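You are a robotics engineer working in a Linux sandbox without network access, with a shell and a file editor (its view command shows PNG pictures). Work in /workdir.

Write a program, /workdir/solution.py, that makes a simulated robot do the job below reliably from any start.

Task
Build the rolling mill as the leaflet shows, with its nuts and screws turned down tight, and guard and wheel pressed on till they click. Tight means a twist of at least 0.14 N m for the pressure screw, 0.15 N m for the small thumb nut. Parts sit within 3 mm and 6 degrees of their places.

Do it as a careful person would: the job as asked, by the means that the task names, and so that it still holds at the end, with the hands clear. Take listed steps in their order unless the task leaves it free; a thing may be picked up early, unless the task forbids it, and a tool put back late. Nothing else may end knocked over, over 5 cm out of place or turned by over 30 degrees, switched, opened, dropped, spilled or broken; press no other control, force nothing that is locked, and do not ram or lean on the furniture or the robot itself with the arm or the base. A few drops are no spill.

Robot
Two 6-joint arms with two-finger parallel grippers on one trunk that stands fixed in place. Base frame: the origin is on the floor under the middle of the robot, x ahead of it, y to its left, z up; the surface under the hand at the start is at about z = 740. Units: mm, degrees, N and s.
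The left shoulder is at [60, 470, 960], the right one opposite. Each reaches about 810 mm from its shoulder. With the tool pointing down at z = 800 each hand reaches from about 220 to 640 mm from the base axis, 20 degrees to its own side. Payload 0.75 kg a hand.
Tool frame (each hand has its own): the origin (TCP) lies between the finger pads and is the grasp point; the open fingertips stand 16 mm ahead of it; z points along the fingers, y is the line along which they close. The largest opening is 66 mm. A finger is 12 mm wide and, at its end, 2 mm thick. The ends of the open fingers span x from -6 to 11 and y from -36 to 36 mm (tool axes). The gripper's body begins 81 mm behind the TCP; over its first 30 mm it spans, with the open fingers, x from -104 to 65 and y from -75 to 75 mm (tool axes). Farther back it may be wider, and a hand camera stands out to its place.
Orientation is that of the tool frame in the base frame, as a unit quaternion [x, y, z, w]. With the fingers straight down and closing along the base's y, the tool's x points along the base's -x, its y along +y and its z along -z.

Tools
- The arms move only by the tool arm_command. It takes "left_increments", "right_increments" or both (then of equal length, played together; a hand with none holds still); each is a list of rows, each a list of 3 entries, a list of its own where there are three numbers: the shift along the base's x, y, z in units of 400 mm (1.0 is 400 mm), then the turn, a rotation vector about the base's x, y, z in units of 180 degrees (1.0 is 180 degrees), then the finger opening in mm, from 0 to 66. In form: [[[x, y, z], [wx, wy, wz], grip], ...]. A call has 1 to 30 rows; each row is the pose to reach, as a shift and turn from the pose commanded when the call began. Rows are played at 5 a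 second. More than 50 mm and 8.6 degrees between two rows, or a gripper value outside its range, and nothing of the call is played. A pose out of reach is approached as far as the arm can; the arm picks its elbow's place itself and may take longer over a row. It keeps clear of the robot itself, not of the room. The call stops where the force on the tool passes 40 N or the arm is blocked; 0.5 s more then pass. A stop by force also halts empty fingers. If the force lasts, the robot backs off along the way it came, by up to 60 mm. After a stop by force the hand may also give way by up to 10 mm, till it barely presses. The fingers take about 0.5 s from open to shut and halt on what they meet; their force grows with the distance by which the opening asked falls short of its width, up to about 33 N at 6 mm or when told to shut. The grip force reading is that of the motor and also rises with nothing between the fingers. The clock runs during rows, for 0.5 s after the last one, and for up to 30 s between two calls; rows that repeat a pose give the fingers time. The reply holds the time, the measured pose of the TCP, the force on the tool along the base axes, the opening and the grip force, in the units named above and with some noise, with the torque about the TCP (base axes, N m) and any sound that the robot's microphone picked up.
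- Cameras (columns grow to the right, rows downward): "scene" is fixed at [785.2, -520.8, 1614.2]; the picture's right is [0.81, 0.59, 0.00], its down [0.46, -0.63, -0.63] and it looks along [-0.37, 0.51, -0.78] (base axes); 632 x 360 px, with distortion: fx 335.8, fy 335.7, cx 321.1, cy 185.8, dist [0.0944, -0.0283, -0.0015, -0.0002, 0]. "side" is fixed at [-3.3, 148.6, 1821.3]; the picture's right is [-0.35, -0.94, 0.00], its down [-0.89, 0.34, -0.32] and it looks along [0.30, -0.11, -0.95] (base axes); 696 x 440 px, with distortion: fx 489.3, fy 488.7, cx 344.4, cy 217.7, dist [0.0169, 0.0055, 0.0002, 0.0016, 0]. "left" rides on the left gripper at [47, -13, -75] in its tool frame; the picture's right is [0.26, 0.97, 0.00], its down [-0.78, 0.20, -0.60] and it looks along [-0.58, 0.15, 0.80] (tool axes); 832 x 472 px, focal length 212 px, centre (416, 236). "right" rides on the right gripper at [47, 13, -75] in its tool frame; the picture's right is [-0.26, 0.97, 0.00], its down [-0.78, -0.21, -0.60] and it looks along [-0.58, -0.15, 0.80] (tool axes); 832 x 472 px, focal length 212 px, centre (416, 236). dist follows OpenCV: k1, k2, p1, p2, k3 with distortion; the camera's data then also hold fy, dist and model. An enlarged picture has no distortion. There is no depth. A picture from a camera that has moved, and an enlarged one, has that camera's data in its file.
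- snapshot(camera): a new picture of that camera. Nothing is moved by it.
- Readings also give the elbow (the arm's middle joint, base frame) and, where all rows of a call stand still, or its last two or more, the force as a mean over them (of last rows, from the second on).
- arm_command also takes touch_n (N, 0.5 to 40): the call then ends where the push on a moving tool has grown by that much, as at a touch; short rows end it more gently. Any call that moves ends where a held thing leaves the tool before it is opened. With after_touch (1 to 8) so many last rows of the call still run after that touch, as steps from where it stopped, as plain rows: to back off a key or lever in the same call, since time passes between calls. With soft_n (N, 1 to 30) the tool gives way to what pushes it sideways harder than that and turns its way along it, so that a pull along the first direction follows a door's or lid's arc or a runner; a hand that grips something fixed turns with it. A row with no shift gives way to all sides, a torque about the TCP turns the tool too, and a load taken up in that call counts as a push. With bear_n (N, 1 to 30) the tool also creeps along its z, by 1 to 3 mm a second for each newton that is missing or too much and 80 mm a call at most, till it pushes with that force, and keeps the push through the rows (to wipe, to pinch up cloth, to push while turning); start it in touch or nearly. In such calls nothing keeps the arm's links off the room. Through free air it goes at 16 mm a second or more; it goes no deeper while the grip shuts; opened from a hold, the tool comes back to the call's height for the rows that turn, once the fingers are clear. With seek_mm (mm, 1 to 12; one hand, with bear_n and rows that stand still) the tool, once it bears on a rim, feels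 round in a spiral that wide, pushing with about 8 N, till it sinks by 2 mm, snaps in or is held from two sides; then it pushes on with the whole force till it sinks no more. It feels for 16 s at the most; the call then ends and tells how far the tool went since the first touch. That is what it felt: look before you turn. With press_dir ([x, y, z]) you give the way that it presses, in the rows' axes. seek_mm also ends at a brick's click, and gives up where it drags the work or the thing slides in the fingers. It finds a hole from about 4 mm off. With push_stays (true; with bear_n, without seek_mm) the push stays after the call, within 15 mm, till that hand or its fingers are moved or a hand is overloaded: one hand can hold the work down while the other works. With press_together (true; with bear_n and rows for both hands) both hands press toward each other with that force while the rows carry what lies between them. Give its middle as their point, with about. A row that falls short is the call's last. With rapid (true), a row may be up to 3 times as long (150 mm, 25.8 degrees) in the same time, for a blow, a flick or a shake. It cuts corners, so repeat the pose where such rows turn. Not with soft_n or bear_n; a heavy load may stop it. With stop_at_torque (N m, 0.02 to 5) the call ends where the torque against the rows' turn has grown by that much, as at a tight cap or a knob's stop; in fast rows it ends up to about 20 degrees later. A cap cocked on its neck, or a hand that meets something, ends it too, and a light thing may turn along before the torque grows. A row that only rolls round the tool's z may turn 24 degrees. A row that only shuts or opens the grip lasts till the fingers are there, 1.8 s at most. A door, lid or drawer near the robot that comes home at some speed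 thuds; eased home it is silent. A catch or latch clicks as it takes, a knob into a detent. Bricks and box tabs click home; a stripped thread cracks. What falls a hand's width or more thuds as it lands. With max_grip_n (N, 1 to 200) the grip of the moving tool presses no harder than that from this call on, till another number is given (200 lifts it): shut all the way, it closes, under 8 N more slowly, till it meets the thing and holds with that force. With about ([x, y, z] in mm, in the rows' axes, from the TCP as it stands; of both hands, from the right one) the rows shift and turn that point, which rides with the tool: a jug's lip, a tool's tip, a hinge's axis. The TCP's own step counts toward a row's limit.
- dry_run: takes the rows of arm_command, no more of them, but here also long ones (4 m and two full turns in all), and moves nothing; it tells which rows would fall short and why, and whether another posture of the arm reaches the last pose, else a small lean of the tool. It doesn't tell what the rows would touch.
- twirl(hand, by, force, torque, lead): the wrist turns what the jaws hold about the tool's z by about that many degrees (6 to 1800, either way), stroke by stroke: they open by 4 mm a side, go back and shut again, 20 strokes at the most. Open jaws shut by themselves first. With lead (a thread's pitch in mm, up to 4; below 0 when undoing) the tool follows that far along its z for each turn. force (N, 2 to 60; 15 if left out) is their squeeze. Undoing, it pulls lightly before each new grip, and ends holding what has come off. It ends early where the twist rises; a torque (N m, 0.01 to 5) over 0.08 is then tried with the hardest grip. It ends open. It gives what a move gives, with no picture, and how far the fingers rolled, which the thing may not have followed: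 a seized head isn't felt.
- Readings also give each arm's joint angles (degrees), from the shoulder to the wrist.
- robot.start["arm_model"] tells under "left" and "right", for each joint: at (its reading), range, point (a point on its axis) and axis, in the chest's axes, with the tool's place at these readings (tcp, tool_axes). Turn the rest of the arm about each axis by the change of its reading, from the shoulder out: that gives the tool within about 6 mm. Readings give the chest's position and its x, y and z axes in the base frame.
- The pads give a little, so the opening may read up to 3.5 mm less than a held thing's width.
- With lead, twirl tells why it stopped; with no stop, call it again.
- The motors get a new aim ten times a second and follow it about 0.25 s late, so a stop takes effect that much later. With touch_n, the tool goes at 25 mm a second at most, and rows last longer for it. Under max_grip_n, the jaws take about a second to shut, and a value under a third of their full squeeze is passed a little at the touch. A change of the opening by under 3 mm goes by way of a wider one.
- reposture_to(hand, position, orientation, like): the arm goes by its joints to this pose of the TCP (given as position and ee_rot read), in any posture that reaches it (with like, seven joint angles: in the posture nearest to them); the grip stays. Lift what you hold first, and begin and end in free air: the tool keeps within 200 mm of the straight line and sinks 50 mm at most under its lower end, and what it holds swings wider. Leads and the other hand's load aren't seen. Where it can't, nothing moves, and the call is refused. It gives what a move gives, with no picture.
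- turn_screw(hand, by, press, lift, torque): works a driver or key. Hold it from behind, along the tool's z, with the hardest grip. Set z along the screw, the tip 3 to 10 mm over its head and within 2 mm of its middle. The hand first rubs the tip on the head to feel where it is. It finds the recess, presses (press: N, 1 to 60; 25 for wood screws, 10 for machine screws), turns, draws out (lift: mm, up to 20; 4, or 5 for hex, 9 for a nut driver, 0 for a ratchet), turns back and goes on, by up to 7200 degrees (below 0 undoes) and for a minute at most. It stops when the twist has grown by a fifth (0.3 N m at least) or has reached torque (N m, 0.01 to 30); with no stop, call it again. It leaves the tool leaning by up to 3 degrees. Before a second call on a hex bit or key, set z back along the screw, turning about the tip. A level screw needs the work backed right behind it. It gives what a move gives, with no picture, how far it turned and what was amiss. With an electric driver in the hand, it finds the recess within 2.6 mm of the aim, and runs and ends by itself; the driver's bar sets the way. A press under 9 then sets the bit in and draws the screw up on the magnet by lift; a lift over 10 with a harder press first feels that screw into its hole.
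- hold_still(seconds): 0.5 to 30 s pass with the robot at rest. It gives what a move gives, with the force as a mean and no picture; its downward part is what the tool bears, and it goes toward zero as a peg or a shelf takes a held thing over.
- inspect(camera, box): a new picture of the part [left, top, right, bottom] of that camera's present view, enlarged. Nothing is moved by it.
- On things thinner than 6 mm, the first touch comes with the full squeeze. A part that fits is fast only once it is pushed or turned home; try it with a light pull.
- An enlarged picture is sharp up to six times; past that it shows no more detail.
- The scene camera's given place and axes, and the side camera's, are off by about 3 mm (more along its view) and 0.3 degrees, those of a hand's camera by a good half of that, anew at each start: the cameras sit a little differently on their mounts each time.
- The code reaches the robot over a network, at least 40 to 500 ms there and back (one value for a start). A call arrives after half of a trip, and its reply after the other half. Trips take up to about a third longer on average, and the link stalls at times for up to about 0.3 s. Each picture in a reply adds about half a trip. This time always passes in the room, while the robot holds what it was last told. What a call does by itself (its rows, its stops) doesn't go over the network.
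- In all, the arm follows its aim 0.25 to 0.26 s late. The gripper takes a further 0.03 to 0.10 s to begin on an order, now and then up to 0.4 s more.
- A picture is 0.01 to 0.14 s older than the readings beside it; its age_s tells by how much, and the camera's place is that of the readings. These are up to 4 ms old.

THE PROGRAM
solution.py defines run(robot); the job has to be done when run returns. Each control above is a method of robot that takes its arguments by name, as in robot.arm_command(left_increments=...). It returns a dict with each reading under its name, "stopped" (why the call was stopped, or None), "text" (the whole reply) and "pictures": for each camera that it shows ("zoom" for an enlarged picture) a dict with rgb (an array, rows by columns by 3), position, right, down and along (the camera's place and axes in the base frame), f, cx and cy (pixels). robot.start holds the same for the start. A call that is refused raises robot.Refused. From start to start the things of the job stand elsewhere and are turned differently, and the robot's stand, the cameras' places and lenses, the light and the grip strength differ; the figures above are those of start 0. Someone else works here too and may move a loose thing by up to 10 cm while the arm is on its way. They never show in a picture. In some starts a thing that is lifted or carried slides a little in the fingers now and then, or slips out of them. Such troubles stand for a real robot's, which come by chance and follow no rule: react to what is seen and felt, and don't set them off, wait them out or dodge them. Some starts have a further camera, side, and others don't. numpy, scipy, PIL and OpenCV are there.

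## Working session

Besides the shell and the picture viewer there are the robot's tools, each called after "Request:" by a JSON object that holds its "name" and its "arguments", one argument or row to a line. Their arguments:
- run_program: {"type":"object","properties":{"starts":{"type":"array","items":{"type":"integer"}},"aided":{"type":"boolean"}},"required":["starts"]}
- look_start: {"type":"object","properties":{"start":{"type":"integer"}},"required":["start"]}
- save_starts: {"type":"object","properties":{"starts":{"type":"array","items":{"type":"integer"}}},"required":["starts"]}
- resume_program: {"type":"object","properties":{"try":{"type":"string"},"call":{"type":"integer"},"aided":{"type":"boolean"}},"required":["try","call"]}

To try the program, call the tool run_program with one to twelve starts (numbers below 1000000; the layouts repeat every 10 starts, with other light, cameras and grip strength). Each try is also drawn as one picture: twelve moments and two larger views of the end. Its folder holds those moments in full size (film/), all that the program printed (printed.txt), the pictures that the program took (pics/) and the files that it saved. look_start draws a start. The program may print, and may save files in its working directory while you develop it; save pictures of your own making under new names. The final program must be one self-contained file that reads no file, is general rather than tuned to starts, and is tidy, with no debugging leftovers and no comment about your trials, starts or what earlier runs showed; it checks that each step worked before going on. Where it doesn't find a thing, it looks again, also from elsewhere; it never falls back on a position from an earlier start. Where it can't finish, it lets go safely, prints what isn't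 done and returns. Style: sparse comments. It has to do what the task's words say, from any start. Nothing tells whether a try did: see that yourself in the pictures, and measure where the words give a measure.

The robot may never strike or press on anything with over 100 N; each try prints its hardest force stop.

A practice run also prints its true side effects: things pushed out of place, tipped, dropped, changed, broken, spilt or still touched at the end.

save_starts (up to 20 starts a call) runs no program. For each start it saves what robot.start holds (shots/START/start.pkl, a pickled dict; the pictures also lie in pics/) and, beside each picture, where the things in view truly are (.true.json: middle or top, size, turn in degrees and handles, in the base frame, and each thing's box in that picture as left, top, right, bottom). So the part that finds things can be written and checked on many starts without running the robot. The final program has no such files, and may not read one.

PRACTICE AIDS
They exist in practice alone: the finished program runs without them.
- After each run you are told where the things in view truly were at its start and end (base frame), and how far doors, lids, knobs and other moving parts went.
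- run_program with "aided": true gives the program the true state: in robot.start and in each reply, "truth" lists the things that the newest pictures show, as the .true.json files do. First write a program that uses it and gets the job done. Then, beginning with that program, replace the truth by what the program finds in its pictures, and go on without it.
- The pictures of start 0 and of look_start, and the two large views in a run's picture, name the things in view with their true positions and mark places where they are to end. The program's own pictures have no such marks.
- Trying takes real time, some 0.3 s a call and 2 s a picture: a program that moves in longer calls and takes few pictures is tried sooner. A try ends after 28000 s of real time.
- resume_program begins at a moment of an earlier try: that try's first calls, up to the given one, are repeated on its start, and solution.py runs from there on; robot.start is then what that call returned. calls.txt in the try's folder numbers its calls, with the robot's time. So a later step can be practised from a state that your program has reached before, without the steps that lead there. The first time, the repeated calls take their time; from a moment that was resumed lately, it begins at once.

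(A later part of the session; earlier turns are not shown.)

```bash
cd /workdir; cat src/00_head.py src/14_kinds.py src/30_arm.py
```

```text
"""Builds the rolling mill with two arms and their hand cameras (mm, degrees, N)."""
import collections
import copy
import functools
import itertools
import re

import cv2
import numpy as np
from scipy.optimize import least_squares
from scipy.spatial import ConvexHull, Delaunay, KDTree
from scipy.spatial.transform import Rotation

TABLE = 740.0
X, Y, Z = np.eye(3)
SIGNS = (1, -1)
norm = np.linalg.norm


class Trouble(Exception):
    """A step did not work out."""


# ---------------------------------------------------------------- poses

def turn(axis, degrees):
    """Rotation about an axis as a 4x4 pose; a stack of them for an array of angles."""
    angles = np.radians(np.asarray(degrees, float))[..., None, None]
    k = np.zeros((4, 4))
    k[:3, :3] = np.cross(np.eye(3), unit(axis))
    return np.eye(4) + np.sin(angles) * k + (1 - np.cos(angles)) * (k @ k)


def shift(*offset):
    offset = np.asarray(offset[0] if len(offset) == 1 else offset, float)
    T = np.tile(np.eye(4), offset.shape[:-1] + (1, 1))
    T[..., :3, 3] = offset
    return T


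def placed(T, position):
    T = np.array(T)
    T[..., :3, 3] = position
    return T


def inv(T):
    return np.linalg.inv(T)


def unit(v):
    v = np.asarray(v, float)
    return v / (norm(v, axis=-1, keepdims=True) + 1e-12)


def apply(T, points):
    moved = np.asarray(points, float) @ np.swapaxes(T[..., :3, :3], -1, -2)
    return moved + (T[..., None, :3, 3] if np.ndim(points) > 1 else T[..., :3, 3])


def angle(a, b):
    return np.degrees(np.arccos(np.clip((unit(a) * unit(b)).sum(-1), -1, 1)))


def swing(a, b):
    """The shortest rotation that takes direction a to b."""
    axis = np.cross(a, b)
    if norm(axis) < 1e-9:
        axis = np.cross(a, X if abs(unit(a)[0]) < 0.9 else Y)
    return turn(axis, angle(a, b))


def heading(T):
    return np.degrees(np.arctan2(T[1, 0], T[0, 0]))


def nudged(T, step, pivot=(0, 0, 0)):
    """T turned by step[:3] about its own point pivot and shifted by step[3:], in outer axes."""
    centre = apply(T, pivot)
    return shift(centre + step[3:]) @ turn(step[:3], norm(step[:3])) @ shift(-centre) @ T


def step_between(A, B, pivot=(0, 0, 0)):
    rotation = Rotation.from_matrix((B @ inv(A))[..., :3, :3]).as_rotvec(degrees=True)
    return np.concatenate([rotation, apply(B, pivot) - apply(A, pivot)], -1)


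def blend(A, B, count):
    step = step_between(A, B)
    return np.array([nudged(A, step * k / count) for k in range(1, count + 1)])


DOWN = turn(Y, 180)



# ---------------------------------------------------------------- kinds of parts

class Kind:
    """rests: (attitude, the yaw within which it looks different); twins: turns that change nothing."""

    def __init__(self, name, count, shape, colour, rests, twins, pinches, balance=None, steady=4):
        self.name, self.count, self.shape, self.colour = name, count, shape, colour
        self.rests, self.steady, self.twins, self.pinches = rests, steady, np.array(twins), pinches
        self.balance = shape.centre if balance is None else np.array(balance)
        self.clearest = 0.65 if 'roller' in name or name == 'wheel' else 0.85

    def attitudes(self, leaning=False):
        if leaning:
            leans = [turn(axis, 24) for axis in (X, Y, -X, -Y)]
            return np.concatenate([turn(Z, np.arange(0, 360, 15)) @ lean @ rest
                                   for rest, yaw in self.rests for lean in leans[:max(yaw // 90, 1)]])
        return np.concatenate([turn(Z, np.arange(0, yaw, 12)) @ rest for rest, yaw in self.rests])

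    def grasps(self):
        """Tool poses in the part's axes, their widths, and how poor a hold each gives."""
        pad, found = grid(5.5, (0, 0), (-9, 15.5), 1.8), []
        for axis, width, centres in self.pinches:
            across = np.roll(axis, 1)
            start = np.eye(4)
            start[:3, :3] = np.c_[np.cross(axis, across), axis, across]
            skin = [pad + (0, side * (width / 2 - 0.7), 0) for side in SIGNS]
            for centre, slant in itertools.product(centres, range(0, 360, 10)):
                G = shift(centre) @ turn(axis, slant) @ start
                poses = G @ shift(np.outer(np.arange(-62, 4, 2.0), Z))
                touch = np.logical_and(*(self.shape.distance(apply(poses, side)) < 0 for side in skin))
                entry = touch.any(1).argmax()
                for k in entry + np.array([2, 3, 4, 6, 9]):
                    if k >= len(poses) or touch[k].sum() < 10:
                        continue
                    fingers = apply(poses[k], hand_points(width + 3))
                    if self.shape.distance(fingers).min() > 0.3:
                        lever = norm(np.cross(apply(poses[k], pad[touch[k]].mean(0)) - self.balance, axis))
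                        cost = 30 / touch[k].sum() + lever * self.shape.radius / 1200
                        found += [(poses[k] @ turn(Z, spin), width, cost) for spin in (0, 180)]
        return [np.array(column) for column in zip(*found)]


def about(point, T):
    return shift(point) @ T @ shift(-np.array(point))


UPRIGHT, UPENDED, ON_SIDE, ON_END = np.eye(4), turn(X, 180), turn(Y, 90), turn(X, 90)
HALF_TURNS = turn(Z, [0, 180])
SPINS = np.arange(0, 360, 15)

HALF = Kind('half bearing', 4, bearing_shape(16, [16]), 'copper',
            [(UPRIGHT, 180), (UPENDED, 180), (ON_SIDE, 360), (ON_END, 360)], HALF_TURNS,
            [(X, 25, [(0, 0, 4.5), (0, 13, 8)]), (Y, 42, [(0, 0, 8)]), (Z, 16, [(0, 13, 8)])])
DOUBLE = Kind('double bearing', 2, bearing_shape(33.2, [0, 33.2]), 'brass',
              [(UPRIGHT, 180), (ON_SIDE, 180), (ON_END, 180)],
              [*HALF_TURNS, *about((0, 0, 16.6), UPENDED @ HALF_TURNS)],
              [(X, 25, [(0, 0, 16.6), (0, 13, 24), (0, -13, 24)]), (Y, 42, [(0, 0, 16.6)]),
               (Z, 33.2, [(0, 13, 16.6)])])
LONG, SHORT = (Kind(name + ' roller', 1, shape, 'grey', [(UPRIGHT, 360)], turn(X, SPINS),
                    [(Y, 32, [(-7, 0, 0)])], (-7, 0, 0))
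               for name, shape in (('long', roller_shape(73, stub=True)), ('short', roller_shape(60))))
FEED = Kind('feed table', 2, feed_shape(), 'grey',
            [(UPRIGHT, 180), (UPENDED, 180), (turn(Y, 74.9), 360), (turn(X, 59.1), 360)], HALF_TURNS,
            [(X, 43.8, [(0, y, 60.5) for y in (0, 18, 34)]), (X, 13.9, [(0, 0, 35)]), (Y, 13.9, [(0, 0, 35)])],
            (0, 0, 50), steady=2)
GUARD = Kind('guard', 1, guard_shape(), 'brass',
             [(UPRIGHT, 360), (ON_SIDE, 360), (turn(Y, -90), 360), (ON_END, 360), (turn(X, -90), 360)], [UPRIGHT],
             [(Y, 49, [(0, 0, z) for z in (90, 75, 50)]), (X, 20.4, [(0, y, z) for y in (22, -22) for z in (92, 70)])])
YOKE = Kind('yoke', 2, yoke_shape(), 'grey', [(UPRIGHT, 180), (ON_END, 360), (turn(X, 175), 180), (ON_SIDE, 360)],
            HALF_TURNS, [(X, 20, [(0, y, 7) for y in (0, 18, 34)]), (Z, 14, [(0, y, 7) for y in (22, 36)])], steady=2)
NUT = Kind('nut', 4, nut_shape(), 'brass', [(UPRIGHT, 1), (UPENDED, 1), (ON_END, 360), (turn(X, 52), 360)],
           turn(Z, SPINS), [(Y, 21.8, [(0, 0, 10)])], (0, 0, 9), steady=3)
SCREW = Kind('pressure screw', 2, screw_shape(), 'grey', [(UPRIGHT, 1), (UPENDED, 1), (turn(X, 76.8), 360)],
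             turn(Z, SPINS), [(Y, 29.4, [(0, 0, 53.6)])], (0, 0, 45), steady=2)
WHEEL = Kind('wheel', 1, wheel_shape(), 'red', [(UPRIGHT, 360), (ON_SIDE, 1), (turn(Y, -90), 1)],
             turn(X, SPINS), [(X, 12.2, [(0, 0, 30)])], (0, 0, 0), steady=0)
THREADED = NUT, SCREW
KINDS = LONG, SHORT, FEED, GUARD, WHEEL, YOKE, SCREW, DOUBLE, HALF, NUT

# ---------------------------------------------------------------- arms

UPPER, FORE, HAND = np.hypot(60, 300), 300.0, 200.0
CRANK = np.degrees(np.arctan2(60, 300))
LOWEST = np.array([-100, -60, 18, -160, 8, -173])
HIGHEST = np.array([110, 69.5, 160, 160, 125, 173])
OPEN, SPIN = 66, 165
# The robot's own platform lies behind this x and under this z; these points of a hand must keep out of it.
PLATFORM = 205, 843
HULL = np.concatenate([grid((-7, 11), 36, (16, 16), 99), grid(37, 57, (-50, -50), 120),
                       grid((-102, 38), 13, (-97, -97), 70), grid(20, 63, (-80, -80), 130),
                       grid(28, 28, (-200, -140), 99)])


def stiction(q):
    """How far a soft joint's command must lie ahead of it before it moves."""
    return np.array([0.13, 0.85 + 0.47 * np.sin(np.radians(q[1] + CRANK)), 0.44, 0.12, 0.23, 0.17])


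def sag(q):
    return np.array([0, 0.9 + 0.9 * np.sin(np.radians(q[1] + CRANK)), 0.35, 0, 0, 0])


def lead(q, slack):
    return slack * stiction(q) - sag(q)


def send(moves, rest=0, **options):
    """Plays the commands of one arm or of both together; False if they are cut short."""
    count = max(map(len, moves.values())) + rest
    for chunk in np.array_split(np.arange(count), -(-count // 21)):
        rows = {arm.name + '_increments': arm.rows(np.take(aims, chunk, 0, mode='clip')) for arm, aims in moves.items()}
        reply = next(iter(moves)).robot.arm_command(**rows, **options)
        for arm in moves:
            arm.read(reply)
            trace(arm, 'play', len(chunk))  # DEV
        if reply['stopped']:
            for arm in moves:
                arm.halted()
        if reply['stopped'] or 'out of reach' in reply['text']:
            for arm in moves:
                arm.adrift = True
            return False
    return True


class Arm:
    """Joint vectors are as read; poses are true ones, with the joints' offsets taken in."""

    def __init__(self, robot, name):
        self.robot, self.name = robot, name
        self.sign = 1 if name == 'right' else -1
        self.shoulder = np.array([60, -470 * self.sign, 960.0])
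        self.errors, self.clicked, self.adrift = np.zeros(12), False, False
        self.read(robot.start)
        self.given_mount = inv(self.fk(self.q)) @ camera_pose(robot.start['pictures'][name])
        self.grip, self.table_hue = OPEN, None
        self.slack, self.trim = np.zeros(6), np.zeros(6)
        self.want, self.aim = self.q, self.q - (0, 0.45, 0.18, 0, 0.07, 0)

    def fk(self, q):
        q = np.moveaxis(np.asarray(q), -1, 0)
        s = self.sign
        return (shift(self.shoulder) @ turn(Z, s * q[0]) @ turn(Y, q[1]) @ shift(60, 0, 300)
                @ turn(Y, q[2]) @ shift(0, 0, FORE) @ turn(Z, s * q[3]) @ turn(Y, q[4])
                @ turn(Z, s * q[5]) @ shift(0, 0, HAND))

    def wrist(self, T):
        return T[..., :3, 3] - HAND * T[..., :3, 2] - self.shoulder

    def ik(self, T):
        x, y, z = np.moveaxis(self.wrist(T), -1, 0)
        d = np.sqrt(x * x + y * y + z * z)
        bearing, lean = np.degrees([np.arctan2(y, x), np.arctan2(np.hypot(x, y), z)])
        upper, fore = (lean + s * np.degrees(np.arccos(np.clip((a * a + d * d - b * b) / (2 * a * d), -1, 1)))
                       for s, a, b in ((-1, UPPER, FORE), (1, FORE, UPPER)))
        M = turn(Y, -fore) @ turn(Z, -bearing) @ T
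        roll, bend, spin = np.degrees([np.arctan2(M[..., 1, 2], M[..., 0, 2]),
                                       np.arccos(np.clip(M[..., 2, 2], -1, 1)),
                                       np.arctan2(M[..., 2, 1], -M[..., 2, 0])])
        s = self.sign
        return np.stack([s * bearing, upper - CRANK, fore - upper + CRANK, s * roll, bend, s * spin], -1)

    def joints(self, T):
        return self.ik(T) - self.errors[:6]

    def strain(self, T, reserve=4):
        """What a pose costs: rising toward a stretched arm, infinite without that reserve in each joint."""
        stretch = np.maximum(norm(self.wrist(T), axis=-1) - 555, 0)
        near = stretch < 44 - 1.5 * reserve
        q, cost = self.joints(T[near]), np.full(near.shape, np.inf)
        bent = (np.maximum(35 - q[:, 4], 0) / 15) ** 2 + (q[:, 3] / 90) ** 2 + (q[:, 5] / 150) ** 4
        able = ((q > LOWEST + reserve) & (q < HIGHEST - reserve)).all(1)
        low = able & (T[near][:, 0, 3] < 400) & (T[near][:, 2, 3] < 900)
        able[low] = ~(apply(self.fk(q[low]), HULL)[..., ::2] < PLATFORM).all(2).any(1)
        cost[near] = np.where(able, (stretch[near] / 22) ** 2 + bent, np.inf)
        return cost

    def true_poses(self, q, errors=None):
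        """The tool's pose and the camera's."""
        errors = self.errors if errors is None else errors
        tool = self.fk(q + errors[:6])
        return tool, tool @ nudged(self.given_mount, errors[6:])

    @property
    def pose(self):
        return self.fk(self.q + self.errors[:6])

    @property
    def goal(self):
        return self.fk(self.want + self.errors[:6])

    def read(self, reply):
        T = shift(reply[self.name + '_position'])
        T[:3, :3] = Rotation.from_quat(reply[self.name + '_ee_rot']).as_matrix()
        self.q, self.gap = self.ik(T), reply[self.name + '_finger_gap']
        self.force, self.torque = np.array([reply[self.name + '_ft_force'], reply[self.name + '_torque']])
        self.reply = reply
        self.clicked |= bool(re.search('heard:.*(snap|click)', reply['text']))

    def aims(self, path, degrees=8.2):
        """The commands for some joint vectors: each joint is led by its stiction the way that it moves."""
        aims = [self.aim]
        for q in path:
            self.slack = np.clip(self.slack + (q - self.want) / 0.12, -1, 1)
            self.want = np.array(q)
            aim = np.clip(self.want + self.trim + lead(q, self.slack), LOWEST, HIGHEST)
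            step = step_between(self.fk(aims[-1]), self.fk(aim))
            count = int(max(norm(step[:3]) / degrees, norm(step[3:]) / 47)) + 1
            aims += list(np.linspace(aims[-1], aim, count + 1)[1:])
        return aims[1:]

    def rows(self, aims):
        steps = step_between(self.fk(self.aim), self.fk(aims))
        self.aim = aims[-1]
        return [[(s[3:] / 400).tolist(), (s[:3] / 180).tolist(), float(self.grip)] for s in steps]

    def halted(self):
        """After a stop, the robot's command is the pose that it reads."""
        self.aim, self.want, self.trim = self.q, self.q, np.zeros(6)
        self.slack = np.clip(sag(self.q) / stiction(self.q), -1, 1)

    def play(self, path, rest=0, **options):
        return send({self: self.aims(path)}, rest, **options)

    def settle(self):
        """In free air: after a move was cut short, or with the arm well off its goal, its command is set anew."""
        miss = step_between(self.goal, self.pose)
        if self.adrift or norm(miss[:3]) > 3 or norm(miss[3:]) > 12:
            self.adrift = False
            self.aim = np.clip(self.want + lead(self.want, self.slack), LOWEST, HIGHEST)
            T = self.fk(self.aim)
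            try:
                self.read(self.robot.reposture_to(
                    hand=self.name, position=T[:3, 3].tolist(), like=list(self.reply[self.name + '_joint angles']),
                    orientation=Rotation.from_matrix(T[:3, :3]).as_quat().tolist()))
            except self.robot.Refused as refusal:
                raise Trouble(f'the {self.name} arm cannot go there: {refusal}') from None
            log('  settle', miss, step_between(self.goal, self.pose), self.reply['clock'])  # DEV

    def slopes(self, pivot):
        """How the pose, about a point of the tool, changes with each joint."""
        return step_between(self.pose, self.fk(self.q + self.errors[:6] + np.eye(6) * 0.1), pivot).T * 10

    def straight(self, A, B, pace=20.0):
        step = step_between(A, B)
        return self.joints(blend(A, B, int(max(norm(step[:3]) / 6, norm(step[3:]) / pace)) + 1))

    def line(self, T, pace=20.0, rest=0, **options):
        return self.play(self.straight(self.goal, T, pace), rest, **options)

    def sweep(self, A, B):
        """Joint vectors from A to B, with a soft start and end."""
        path = np.linspace(self.joints(A), self.joints(B), 41)
        steps = step_between(self.fk(path[:-1]), self.fk(path[1:]))
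        rows = np.maximum(norm(steps[:, :3], axis=1) / 7.2, norm(steps[:, 3:], axis=1) / 38)
        rows = np.r_[0, np.cumsum(rows)]
        speeds = np.minimum(0.35 + 0.35 * np.arange(int(rows[-1]) + 3), 1)
        at = np.cumsum(np.minimum(speeds, speeds[::-1]))
        return np.transpose([np.interp(at / at[-1] * rows[-1], rows, q) for q in path.T])

    def raised(self, T, z):
        """T lifted to z, and drawn toward the shoulder as far as the reach demands."""
        T = shift(0, 0, max(z - T[2, 3], 0)) @ T
        wrist = self.wrist(T)
        room = np.sqrt(max(max(585, min(norm(wrist), 590)) ** 2 - wrist[2] ** 2, 0))
        return shift(*unit(wrist[:2]) * min(room - norm(wrist[:2]), 0), 0) @ T

    def steer(self, way, pivot):
        """Trims, in free air, for what the soft joints fall short by; sideways with the light wrist."""
        slopes, across = self.slopes(pivot)[3:], np.eye(3) - np.outer(way, way)
        short = self.want - self.q
        change = short * (0.35, 0.35, 0.35, 0, 0, 0.7)
        sideways = across @ slopes[:, 3:5]
        change[3:5] = 0.7 * np.linalg.solve(sideways.T @ sideways + np.eye(2), sideways.T @ slopes @ (short - change))
        self.trim = self.trim + change

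    def creep(self, T, way, pivot=(0, 0, 0), stride=5.0):
        """Goes to T in short strides, steering before each; False where it meets something."""
        for pose in blend(self.goal, T, int(norm(step_between(self.goal, T)[3:]) / stride) + 1):
            lag = step_between(self.pose, self.goal, pivot)[3:] @ way
            self.steer(way, pivot)
            if not self.play([self.joints(pose)], rest=1):
                return False
            log('    creep', step_between(self.goal, self.pose, pivot), self.force)  # DEV
            if step_between(self.pose, self.goal, pivot)[3:] @ way > max(lag + 2.5, 4.2):
                return False
        return True

    def press(self, way, reach):
        """Bears on, harder step by step, till something clicks."""
        for _ in range(0, reach, 2):
            if self.clicked or not self.line(shift(2 * way) @ self.goal, 2.1, rest=1):
                break
            log('    press', step_between(self.goal, self.pose), self.force, self.gap)  # DEV
        return self.clicked

    def relax(self):
        """Takes the strain off the joints where they stand."""
        self.want, self.slack, self.trim = self.q, np.zeros(6), np.zeros(6)
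        self.play([self.q], rest=1)

    def roll(self, spin, T, pace=24.0, **options):
        """Goes to T but for the last joint, which turns to that angle, counted clockwise from behind."""
        end = np.r_[self.joints(T)[:5], self.sign * spin]
        path = np.linspace(self.want, end, int(abs(end - self.want)[5] / pace) + 2)[1:]
        return send({self: self.aims(path, 25.2)}, rapid=True, **options)

    def jaws(self, opening):
        self.grip = float(np.clip(opening, 0, OPEN))
        send({self: [self.aim]})

    def snapshot(self):
        return View(self.robot.snapshot(camera=self.name)['pictures'][self.name], self)

    def zoom(self, pixels):
        """An enlarged picture of what the given pixels of the whole view span."""
        low, high = np.clip(pixels.min(0), 0, (832, 472)), np.clip(pixels.max(0), 0, (832, 472))
        size = np.array([832, 472]) * np.clip(((high - low) / (832, 472)).max(), 1 / 6, 0.9)
        corner = np.clip((low + high - size) / 2, 0, (832, 472) - size)
        box = [int(v) for v in (*corner, *(corner + size))]
        return View(self.robot.inspect(camera=self.name, box=box)['pictures']['zoom'], self)

    def pixels(self, points):
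        local = apply(inv(self.true_poses(self.q)[1]), points)
        return np.array([416, 236]) + 212 * local[:, :2] / np.maximum(local[:, 2:], 5)

    def sees(self, points):
        tool, camera = self.true_poses(self.q)
        hidden = finger_shape(round(self.gap)).hides(apply(inv(tool), points), apply(inv(tool), camera[:3, 3]))
        return ~hidden & (abs(self.pixels(points) - (416, 236)) < (410, 230)).all(1)

    def close_up(self, shape, T, margin=4.0):
        corners = apply(T, shape.corners)
        pixels = self.pixels(corners)
        slack = margin * 212 / norm(corners.mean(0) - self.true_poses(self.q)[1][:3, 3]) + 2
        return self.zoom(np.r_[pixels - slack, pixels + slack])

    def viewpoints(self, point, distance):
        """Tool poses that have the point in the open part of the camera's view."""
        attitudes = (turn(Z, np.arange(0, 360, 20))[:, None, None] @ turn(Y, [1, 12, 24, 36, 48])[:, None]
                     @ DOWN @ turn(Z, np.arange(0, 360, 30))).reshape(-1, 4, 4)
        return shift(point) @ attitudes @ shift(-self.given_mount[:3, 3] - distance * unit((-0.08, 0, 1)))
```

```bash
cd /workdir; cat src/35_terrain.py src/40_scene.py src/42_survey.py
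```

```text
# ---------------------------------------------------------------- room to move

CORNER, EXTENT = np.array([100, -800]), np.array([852, 1600])
CELL = 4
CELLS = np.dstack(np.mgrid[:EXTENT[0]:CELL, :EXTENT[1]:CELL]) + CORNER + CELL / 2


def footprint(canvas, points, value, cell=1):
    cells = np.round(((points[:, :2] - CORNER) / cell)[:, ::-1] * 8).astype('i4')
    cv2.fillConvexPoly(canvas, cv2.convexHull(cells), float(value), shift=3)


def sample(chart, points):
    """What a chart of the table, of any fineness, holds under the points."""
    cells = (points[..., :2] - CORNER + 0.5) * (len(chart) / EXTENT[0])
    cells = np.clip(cells, 0, np.array(chart.shape) - 1).astype('i4')
    return chart[cells[..., 0], cells[..., 1]]


class Terrain:
    """The height of whatever stands on the table, a cell to the mm."""

    def __init__(self, backdrop, things):
        heights = np.full(EXTENT, TABLE, 'f4')
        heights[:PLATFORM[0] - CORNER[0] - 12] = PLATFORM[1] - 12
        for shape, T in things:
            for solid, faces in zip(shape.solids, np.split(shape.faces @ inv(T), shape.starts[1:])):
                solid, roof = apply(T, solid), faces[faces[:, 2] > 0.05]
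                low = np.clip(solid[:, :2].min(0) - CORNER, 0, EXTENT - 1).astype(int)
                high = np.clip(solid[:, :2].max(0) - CORNER + 2, 1, EXTENT).astype(int)
                patch, covered = heights[low[0]:high[0], low[1]:high[1]], np.zeros(high - low, 'u1')
                footprint(covered, solid[:, :2] - low, 1)
                cells = np.nonzero(covered)
                tops = -((np.transpose(cells) + low + CORNER) @ roof[:, :2].T + roof[:, 3]) / roof[:, 2]
                patch[cells] = np.maximum(patch[cells], np.clip(tops.min(1), solid[:, 2].mean(), solid[:, 2].max()))
        self.maps = {0: np.maximum(heights, backdrop.repeat(CELL, 0).repeat(CELL, 1))}

    def height(self, points, margin):
        if margin not in self.maps:
            disc = cv2.getStructuringElement(cv2.MORPH_ELLIPSE if margin < 8 else cv2.MORPH_RECT,
                                             (2 * margin + 1,) * 2)
            self.maps[margin] = cv2.dilate(self.maps[0], disc)
        return sample(self.maps[margin], points)

    def room(self, poses, points, margin):
        """How far the points, carried by each pose, stay above all that is within margin of them."""
        points = apply(poses.astype('f4'), points.astype('f4'))
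        return (points[..., 2] - self.height(points, margin)).min(-1)


def charted(views, masks, z):
    """For each cell of the table, the share of the views of it in which it lies in the mask."""
    points = np.dstack([CELLS, np.full(CELLS.shape[:2], z)])
    votes, weights = np.zeros((2, *CELLS.shape[:2]))
    for view, mask in zip(views, masks):
        pixels = view.project(points).astype('f4')
        mask, seen = (cv2.remap(m.astype('u1'), pixels, None, cv2.INTER_NEAREST)
                      for m in (mask, view.uncovered(margin=4)))
        weight = seen * (300 / norm(points - view.pose[:3, 3], axis=2)) ** 4
        votes, weights = votes + weight * mask, weights + weight
    return votes / (weights + 0.01)

# ---------------------------------------------------------------- the scene

FRAME_SPOTS = (480, 30), (400, 30), (580, 30), (480, 180), (480, -120)


class Scene:
    """Where things are, and how the arms truly stand."""

    def __init__(self, robot):
        self.robot = robot
        self.arms = [Arm(robot, 'left'), Arm(robot, 'right')]
        self.frames, self.sightings = [], []
        self.parts, self.boards, self.overviews = [], [], []
        self.traces, self.decoys = [], []
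        far = (CELLS[..., 0] > 660) & (abs(CELLS[..., 1] - 75) < 325)
        self.backdrop = (TABLE + np.where(far, 260, 145 * (CELLS[..., 0] > 200))).astype('f4')
        self.inland = None
        self.busy = None

    @property
    def frame(self):
        return self.frames[-1]

    def things(self, but=(), boards=True):
        things = [(FRAME, self.frame)] if self.frames and FRAME not in but else []
        return things + self.boards * boards + [
            (part.kind.shape, part.pose if part.seat is None else self.frame @ part.seat)
            for part in self.parts if part not in but]

    def terrain(self, but=()):
        return Terrain(self.backdrop, self.things(but))

    def travel(self, arm, T, load=(), terrain=None, opening=None, rest=1):
        """Rises, crosses at the lowest height that is clear, and comes down to T."""
        terrain = terrain or self.terrain()
        if self.busy is not arm:
            self.park(self.busy)
            self.busy = arm
        points = np.r_[hand_points(max(arm.gap, opening or 0)), np.reshape(load, (-1, 3))]
        for z in np.arange(min(arm.goal[2, 3], T[2, 3]), TABLE + 360, 12):
            A, B = arm.raised(arm.goal, z), arm.raised(T, z)
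            across = np.linspace(arm.joints(A), arm.joints(B), 30) + arm.errors[:6]
            if terrain.room(arm.fk(across), points, 14).min() > 16:
                break
        path = [arm.straight(arm.goal, A, 25), arm.sweep(A, B), arm.straight(B, T, 25)]
        arm.grip, arm.trim = arm.grip if opening is None else opening, np.zeros(6)
        if not arm.play(np.concatenate(path), rest):
            raise Trouble(f'the {arm.name} arm met something on its way')
        if rest > 2:
            arm.settle()

    def park(self, arm):
        if arm:
            self.busy = arm
            self.travel(arm, shift(250, -500 * arm.sign, TABLE + 250) @ DOWN, rest=0)
            self.busy = None

    def look(self, arm, point, distance, wrist=None, unlike=()):
        """Brings the point into view: with the least motion, the wrist as given, or unlike some earlier rays."""
        terrain, poses = self.terrain(), arm.viewpoints(point, distance)
        joints = arm.joints(poses)
        cost = arm.strain(poses) + norm(joints - arm.want, axis=1) / 30
        if wrist is not None:
            cost += norm(joints[:, (3, 5)] - wrist, axis=1) / 8
        for ray in unlike:
            cost += np.maximum(35 - angle(poses[:, :3, 2], ray), 0) / 3
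        for k in np.argsort(cost)[:300]:
            if cost[k] < np.inf and terrain.room(poses[k], hand_points(OPEN), 14) > 20:
                self.travel(arm, poses[k], terrain=terrain, opening=OPEN, rest=3)
                return True
        return False

    def note(self, view, fit):
        """Adds a sighting of the frame and fits the arms' errors and the frame's place to all."""
        to_camera = np.kron(np.eye(2), view.pose[:3, :3].T)
        spread = np.linalg.inv(to_camera @ fit.weight @ to_camera.T + 1e-4 * np.eye(6))
        weight = np.linalg.cholesky(np.linalg.inv(spread + np.diag([0.05] * 3 + [0.2] * 3) ** 2)).T
        self.sightings.append((self.arms.index(view.arm), len(self.frames) - 1, view.joints,
                               inv(view.pose) @ fit.pose, weight))
        self.adjust()
        log('note', view.arm.name, fit.score, fit.seen, 'miss', self.miss, 'err', view.arm.errors, 'frame', self.frame[:2, 3], heading(self.frame))  # DEV

    def adjust(self):
        which, stand, joints, seen, weights = map(np.array, zip(*self.sightings))
        likely = np.tile([1.5, 0.4, 0.6, 3, 1.5, 2.5] + [0.2] * 3 + [1.5] * 3, 2)

        def frames(x):
            return shift(np.c_[x[24::3], x[25::3], np.full(len(self.frames), TABLE)]) @ turn(Z, x[26::3])

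        def misses(x):
            cameras = np.zeros((len(which), 4, 4))
            for k, arm in enumerate(self.arms):
                cameras[which == k] = arm.true_poses(joints[which == k], x[12 * k:12 * k + 12])[1]
            steps = step_between(inv(cameras) @ frames(x)[stand], seen, FRAME.centre)
            weighed = (weights @ steps[..., None])[..., 0]
            weighed /= np.sqrt(1 + (weighed ** 2).mean(1, keepdims=True) / 4) ** 0.75
            return np.r_[weighed.ravel(), x[:24] / likely, (x - start)[24:] / 1000]

        start = np.concatenate([arm.errors for arm in self.arms]
                               + [(T[0, 3], T[1, 3], heading(T)) for T in self.frames])
        x = least_squares(misses, start, max_nfev=12).x
        self.arms[0].errors, self.arms[1].errors, self.frames = x[:12], x[12:24], list(frames(x))
        self.miss = misses(x)[:6 * len(which)].reshape(-1, 6).std(1).round(1)[-12:]  # DEV

    def find_frame(self, arm, spots, moved=True):
        """Looks for the frame round each spot in turn, knowing nothing of how it stands."""
        for spot in spots:
            if not self.look(arm, np.r_[spot, TABLE + 50], 380):
                continue
            view = arm.snapshot()
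            for blob in blobs(blue(view), 900)[:2]:
                middle = view.ground(np.argwhere(blob).mean(0)[::-1], TABLE + 35)
                if not 250 < middle[0] < 750 or abs(middle[1]) > 350 or not self.look(arm, middle, 370):
                    continue
                view = arm.zoom(arm.pixels(middle + grid(100, 100, (-35, 100), 300)))
                mask = blue(view)
                fits = [fit for blob in blobs(mask, 3000)[:1] for fit in
                        search(FRAME, view, mask, blob, turn(Z, np.arange(0, 360, 5)), keep=3)]
                fits += [Fit(FRAME, fit.pose @ turn(Z, 180), [view], 8) for fit in fits]
                log('find', [round(float(f.score), 2) for f in fits])  # DEV
                best = max(fits, key=lambda fit: fit.score, default=None)
                if best and best.score > 0.4:
                    if moved:
                        self.frames.append(best.pose)
                    self.note(view, best)
                    return
                break
        raise Trouble('the frame was not found')

    def refind_frame(self, arm, guesses):
        """Finds the frame after it has been moved, from where the hand is if it can."""
        view, others = arm.snapshot(), self.things(but=[FRAME], boards=False)
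        fit = max((Fit(FRAME, levelled(T), [view], 10, others, ON_TABLE) for T in guesses), key=lambda f: f.score)
        log('  refind', fit.score, fit.seen, step_between(guesses[0], fit.pose), fit.pose[:2, 3], heading(fit.pose))  # DEV
        if fit.score < 0.6:
            return self.find_frame(arm, [guesses[0][:2, 3], *FRAME_SPOTS])
        self.frames.append(fit.pose)
        self.note(view, fit)

    def calibrate(self, arm):
        for distance, wrist in ((300, (-40, 80)), (220, (35, 130)), (280, (40, -20)),
                                (200, (-30, -90)), (330, (0, -130))):
            if self.look(arm, apply(self.frame, (0, 0, 55)), distance, wrist):
                view = arm.close_up(FRAME, self.frame, 10)
                fit = Fit(FRAME, self.frame, [view], 8)
                if fit.score > 0.35:
                    self.note(view, fit)

    def spot(self, view, within=520):
        """Identifies whatever has a part's colour in a whole view and is not yet accounted for."""
        ground = view.ground(np.dstack(np.mgrid[:472, :832][::-1]), TABLE + 10)
        near = (ground[..., 0] > 200) & (norm(ground - view.pose[:3, 3], axis=2) < within)
        masks = colours(view)
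        for colour in ('red', 'grey', 'dark', 'brass', 'copper'):
            kinds = [SCREW, YOKE] if colour == 'dark' else [k for k in KINDS if k.colour == colour]
            tried = np.zeros(near.shape, bool)
            for _ in range(12):
                open_to = near & ~tried & view.uncovered(self.sure_things(), 3)
                blob = next((b for b in blobs(masks[colour] & open_to, 12) if part_sized(view, b, masks)), None)
                if blob is None:
                    break
                pixels, place = np.argwhere(blob)[:, ::-1], ground[blob].mean(0)
                tried |= blob
                if not self.missing() and any(norm(place - at) < 25 for shade, at in self.decoys if shade == colour):
                    continue
                slack = 14 * view.scale(place)
                zoom = view.arm.zoom(np.r_[pixels - slack, pixels + slack])
                part = self.identify(zoom, colour, carried_over(grown(blob, 1), view, zoom), kinds)
                log('  spot', colour, place, part and (part.kind.name, part.quality, part.middle))  # DEV
                if part:
                    tried = tried & ~blob | (view.silhouette(part.thing) > 0)
                    self.enter(part)
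                else:
                    self.decoys.append((colour, place))

    def sure_things(self):
        return self.things(but=[part for part in self.parts if part.quality < 0.58], boards=False)

    def identify(self, view, colour, region, kinds):
        others, mask = self.sure_things(), colours(view)[colour]
        blob = (mask > 0) & region & view.uncovered(others)
        part = recognise(view, mask, blob, kinds, others) if blob.sum() > 50 else None
        if part is None or view.silhouette(part.thing)[blob].mean() < 0.1:
            return None
        if part.kind in (LONG, SHORT):
            part.kind = roller_kind(view.arm.close_up(LONG.shape, part.pose), part.pose)
        return part if part.kind else None

    def enter(self, part):
        """Adds a sighting to the parts, as a new one or as a second view of a known one."""
        rivals = [other for other in self.parts if other.seat is None and other.same_as(part)]
        if not rivals:
            part.ground()
        best = max(rivals + [part], key=lambda p: p.quality + p.examined)
        for other in rivals + [part]:
            if other is not best and other.kind is best.kind and not best.examined:
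                best.correct(other.middle - best.middle, other.spread)
        self.parts = [other for other in self.parts if other not in rivals] + [best]

    def missing(self):
        """The kinds of which some parts are not found."""
        return [kind for kind in KINDS
                if sum(p.kind is kind and p.quality > 0.47 for p in self.parts) < kind.count]

    def weed(self):
        """Keeps the likeliest parts of each kind."""
        self.parts = [part for kind in KINDS for part in
                      sorted((p for p in self.parts if p.kind is kind), key=lambda p: -p.quality)[:kind.count]]

    def lose(self, part):
        log('lost', part.kind.name, part.middle)  # DEV
        self.parts.remove(part)
        self.traces.append(part.middle)

    def overview(self, arm, x, y, pitch, yaw=0):
        T = shift(x, -y * arm.sign, TABLE + 255) @ turn(Z, yaw * arm.sign) @ turn(Y, -pitch) @ DOWN
        if arm.strain(T) == np.inf:
            return
        self.travel(arm, T, opening=OPEN, rest=2)
        view = arm.snapshot()
        if arm.table_hue is None:
            arm.table_hue = table_hue(view)
        self.overviews.append(view)
        self.spot(view)

    def survey(self):
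        for arm in self.arms[::-1]:
            for x, pitch in ((400, 0), (255, 0), (490, 14), (500, 32)):
                self.overview(arm, x, 270, pitch)
        self.chart()
        self.seek()
        self.chart()

    def seek(self, kinds=KINDS):
        """Looks from more and more places until the parts of those kinds are accounted for."""
        places = [(400, 270, 0), (255, 270, 0), (470, 270, 14), (480, 270, 32), (330, 90, 5, 40),
                  (440, 110, 25, 40), (270, 470, 0), (440, 470, 8), (540, 450, 25), (250, 90, 0, 40),
                  (380, 300, 10, 60), (380, 300, 10, -60)]
        for place, arm in itertools.product(places[4:] + places[:4], self.arms):
            if not set(kinds) & set(self.missing()):
                return
            self.overview(arm, *place)

    def track(self):
        """Looks, from several sides, round the places where parts have gone astray."""
        while self.traces:
            point, unlike = np.r_[self.traces.pop()[:2], TABLE + 15], []
            arms = sorted(self.arms, key=lambda arm: norm(point - arm.shoulder) - 150 * (arm is self.busy))
            for arm, distance in zip(np.repeat(arms, (3, 2)), (260, 230, 300, 260, 230)):
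                if self.missing() and self.look(arm, point, distance, unlike=unlike):
                    view = arm.snapshot()
                    unlike.append(point - view.pose[:3, 3])
                    self.update(view, 480)

    def chart(self):
        """Works out the boards' places, the table's extent, and what else stands on it."""
        self.weed()
        masks = [colours(view) for view in self.overviews]
        wood = charted(self.overviews, [m['wood'] for m in masks], TABLE + 8) > 0.3
        outlines = [cv2.minAreaRect(CELLS[blob].astype('f4')) for blob in blobs(grown(grown(wood, -2), 2), 1200)[:3]]
        poses = [shift(*centre, TABLE) @ turn(Z, slant + k * 90) for centre, _, slant in outlines for k in range(4)]
        self.boards = []
        for shape, kind, holder in zip(BOARDS, (LONG, WHEEL), ((35, 5, 33), (90, -92, 56))):
            for part in [part for part in self.parts if part.kind is kind][:bool(poses)]:
                T = min(poses, key=lambda T: norm(apply(T, holder) - part.middle))
                views = sorted(self.overviews, key=lambda v: -v.edges(shape, T)[3] * v.scale(T[:3, 3]))
                fit = Fit(shape, T, views[:1], 14, self.things(boards=False), prior=ON_TABLE)
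                log('board', fit.score, fit.seen, step_between(T, fit.pose), fit.pose[:3, 3], heading(fit.pose))  # DEV
                self.boards.append((shape, levelled(fit.pose)))
        bare = [grown(grown(m['table'], -1), 1) | ~view.uncovered(self.things(), 3)
                for view, m in zip(self.overviews, masks)]
        clear = blobs(grown(grown(charted(self.overviews, bare, TABLE) > 0.45, -2), 2), 1)[0]
        top = np.zeros(clear.shape, 'u1')
        footprint(top, CELLS[clear], 1, CELL)
        self.inland = CELL * cv2.distanceTransform(grown(top, 1), cv2.DIST_L2, 5)
        unknown = grown(grown((top.cumsum(0) > 3) & ~clear, -7), 7)
        rise = np.zeros(unknown.shape, 'f4')
        for k in range(1, len(rise)):
            rise[k] = unknown[k] * np.clip(rise[k - 1] + 1.8 * CELL, 15, 260)
        self.backdrop = TABLE + rise

    def floor(self, points):
        """The height of the table, or of a board, under each point."""
        heights = np.full(len(points), TABLE)
        for shape, T in self.boards:
            heights[(abs(apply(inv(T), points)[:, :2]) < shape.solids[0].max(0)[:2]).all(1)] += 8.6
        return heights

    def bedded(self, part):
        """A part's pose without the few mm by which it seems to float or to sink into its floor."""
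        corners = apply(part.pose, part.kind.shape.corners)
        gap = (corners[:, 2] - self.floor(corners)).min()
        return shift(0, 0, -gap if abs(gap) < 6 else 0) @ part.pose

    def examine(self, arm, part, reach=12, least=0.33):
        """Measures a loose part anew from where the hand is; False if it is not there."""
        kind, others = part.kind, self.things(but=[part], boards=False)
        view = arm.close_up(kind.shape, part.pose, reach)
        mask, outline = colours(view)[kind.colour], view.silhouette(part.thing)
        blob = (grown(outline, reach * view.scale(part.middle) / 3) & mask & view.uncovered(others)) > 0
        if blob.sum() < 50:
            return False
        lowest = apply(part.pose, kind.shape.corners)[:, 2].min()
        fits = search(kind.shape, view, mask, blob, [placed(part.pose, 0)], others, 1, lowest)
        fits.append(Fit(kind.shape, part.pose, [view], reach / 2, others))
        fit = max(fits, key=lambda fit: likeness(kind, fit, view, mask, others))
        seen = Part(kind, fit.pose, likeness(kind, fit, view, mask, others), view)
        if seen.quality < 0.58:
            again = recognise(view, mask, blob, [kind], others)
            seen = again if again and again.quality > 1.1 * seen.quality else seen
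        log('  examine', kind.name, seen.quality, np.array(getattr(fit, 'info', 0)), step_between(part.pose, seen.pose, kind.shape.centre))  # DEV
        show(view, [seen.thing], others)  # DEV
        if seen.quality < least:
            return False
        part.pose, part.spread, part.quality, part.examined = seen.pose, seen.spread, max(seen.quality, 0.6), True
        return True

    def update(self, view, within):
        """Takes in what has gone from the nearer part of a whole view, and what has come into it."""
        masks = colours(view)
        for part in [p for p in self.parts if p.seat is None and norm(p.middle - view.pose[:3, 3]) < within]:
            corners = apply(part.pose, part.kind.shape.corners)
            if view.sees(corners, self.things(but=[part], boards=False)).mean() > 0.9:
                body = view.silhouette(part.thing)
                if masks[part.kind.colour][grown(body, 7 * view.scale(part.middle)) > 0].sum() < 0.12 * body.sum():
                    self.lose(part)
        self.spot(view, within)

    def review(self, arm, target):
        """Measures anew what stands close to a part that is about to be grasped."""
        for part in [p for p in self.parts if p is not target and p.seat is None]:
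            corners = apply(part.pose, part.kind.shape.corners)
            close = target.kind.shape.distance(apply(inv(target.pose), corners)).min() < 30
            if close and arm.sees(corners).mean() > 0.7:
                self.examine(arm, part, least=0.5)
        self.update(arm.snapshot(), 260)

    def sight_frame(self, arm, focus, load=(), reach=6):
        """The frame's pose as this hand's camera has it, with most weight on the given points of it."""
        others = self.things(but=[FRAME], boards=False) + list(load)
        views = [arm.snapshot(), arm.zoom(arm.pixels(apply(self.frame, focus)))]
        fit = Fit(FRAME, self.frame, views[:1], reach, others, ON_TABLE)
        fit = Fit(FRAME, fit.pose, views, 1.5, others, ON_TABLE)
        log('  frame', fit.score, fit.seen, step_between(self.frame, fit.pose, np.mean(focus, 0)))  # DEV
        [show(view, [(FRAME, fit.pose)] + list(load), others) for view in views]  # DEV
        return fit


def levelled(T):
    return shift(*T[:2, 3], TABLE) @ turn(Z, heading(T))


def table_hue(view):
    ground = view.ground(np.dstack(np.mgrid[:472, :832][::-1]), TABLE)
    shades = hues(view, 1)[view.uncovered(margin=4) & (abs(ground[..., :2] - (480, 0)) < (140, 560)).all(2)]
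    return np.median(shades[(shades[:, 0] < 0.03) & (shades[:, 1] > -0.12)], 0)


def blue(view):
    red, green, blue = np.moveaxis(np.log(cv2.GaussianBlur(view.rgb, (0, 0), 1.0) + 6.0), -1, 0)
    return ((blue - red > 0.3) & (blue - green > 0.12)).astype('f4')
```

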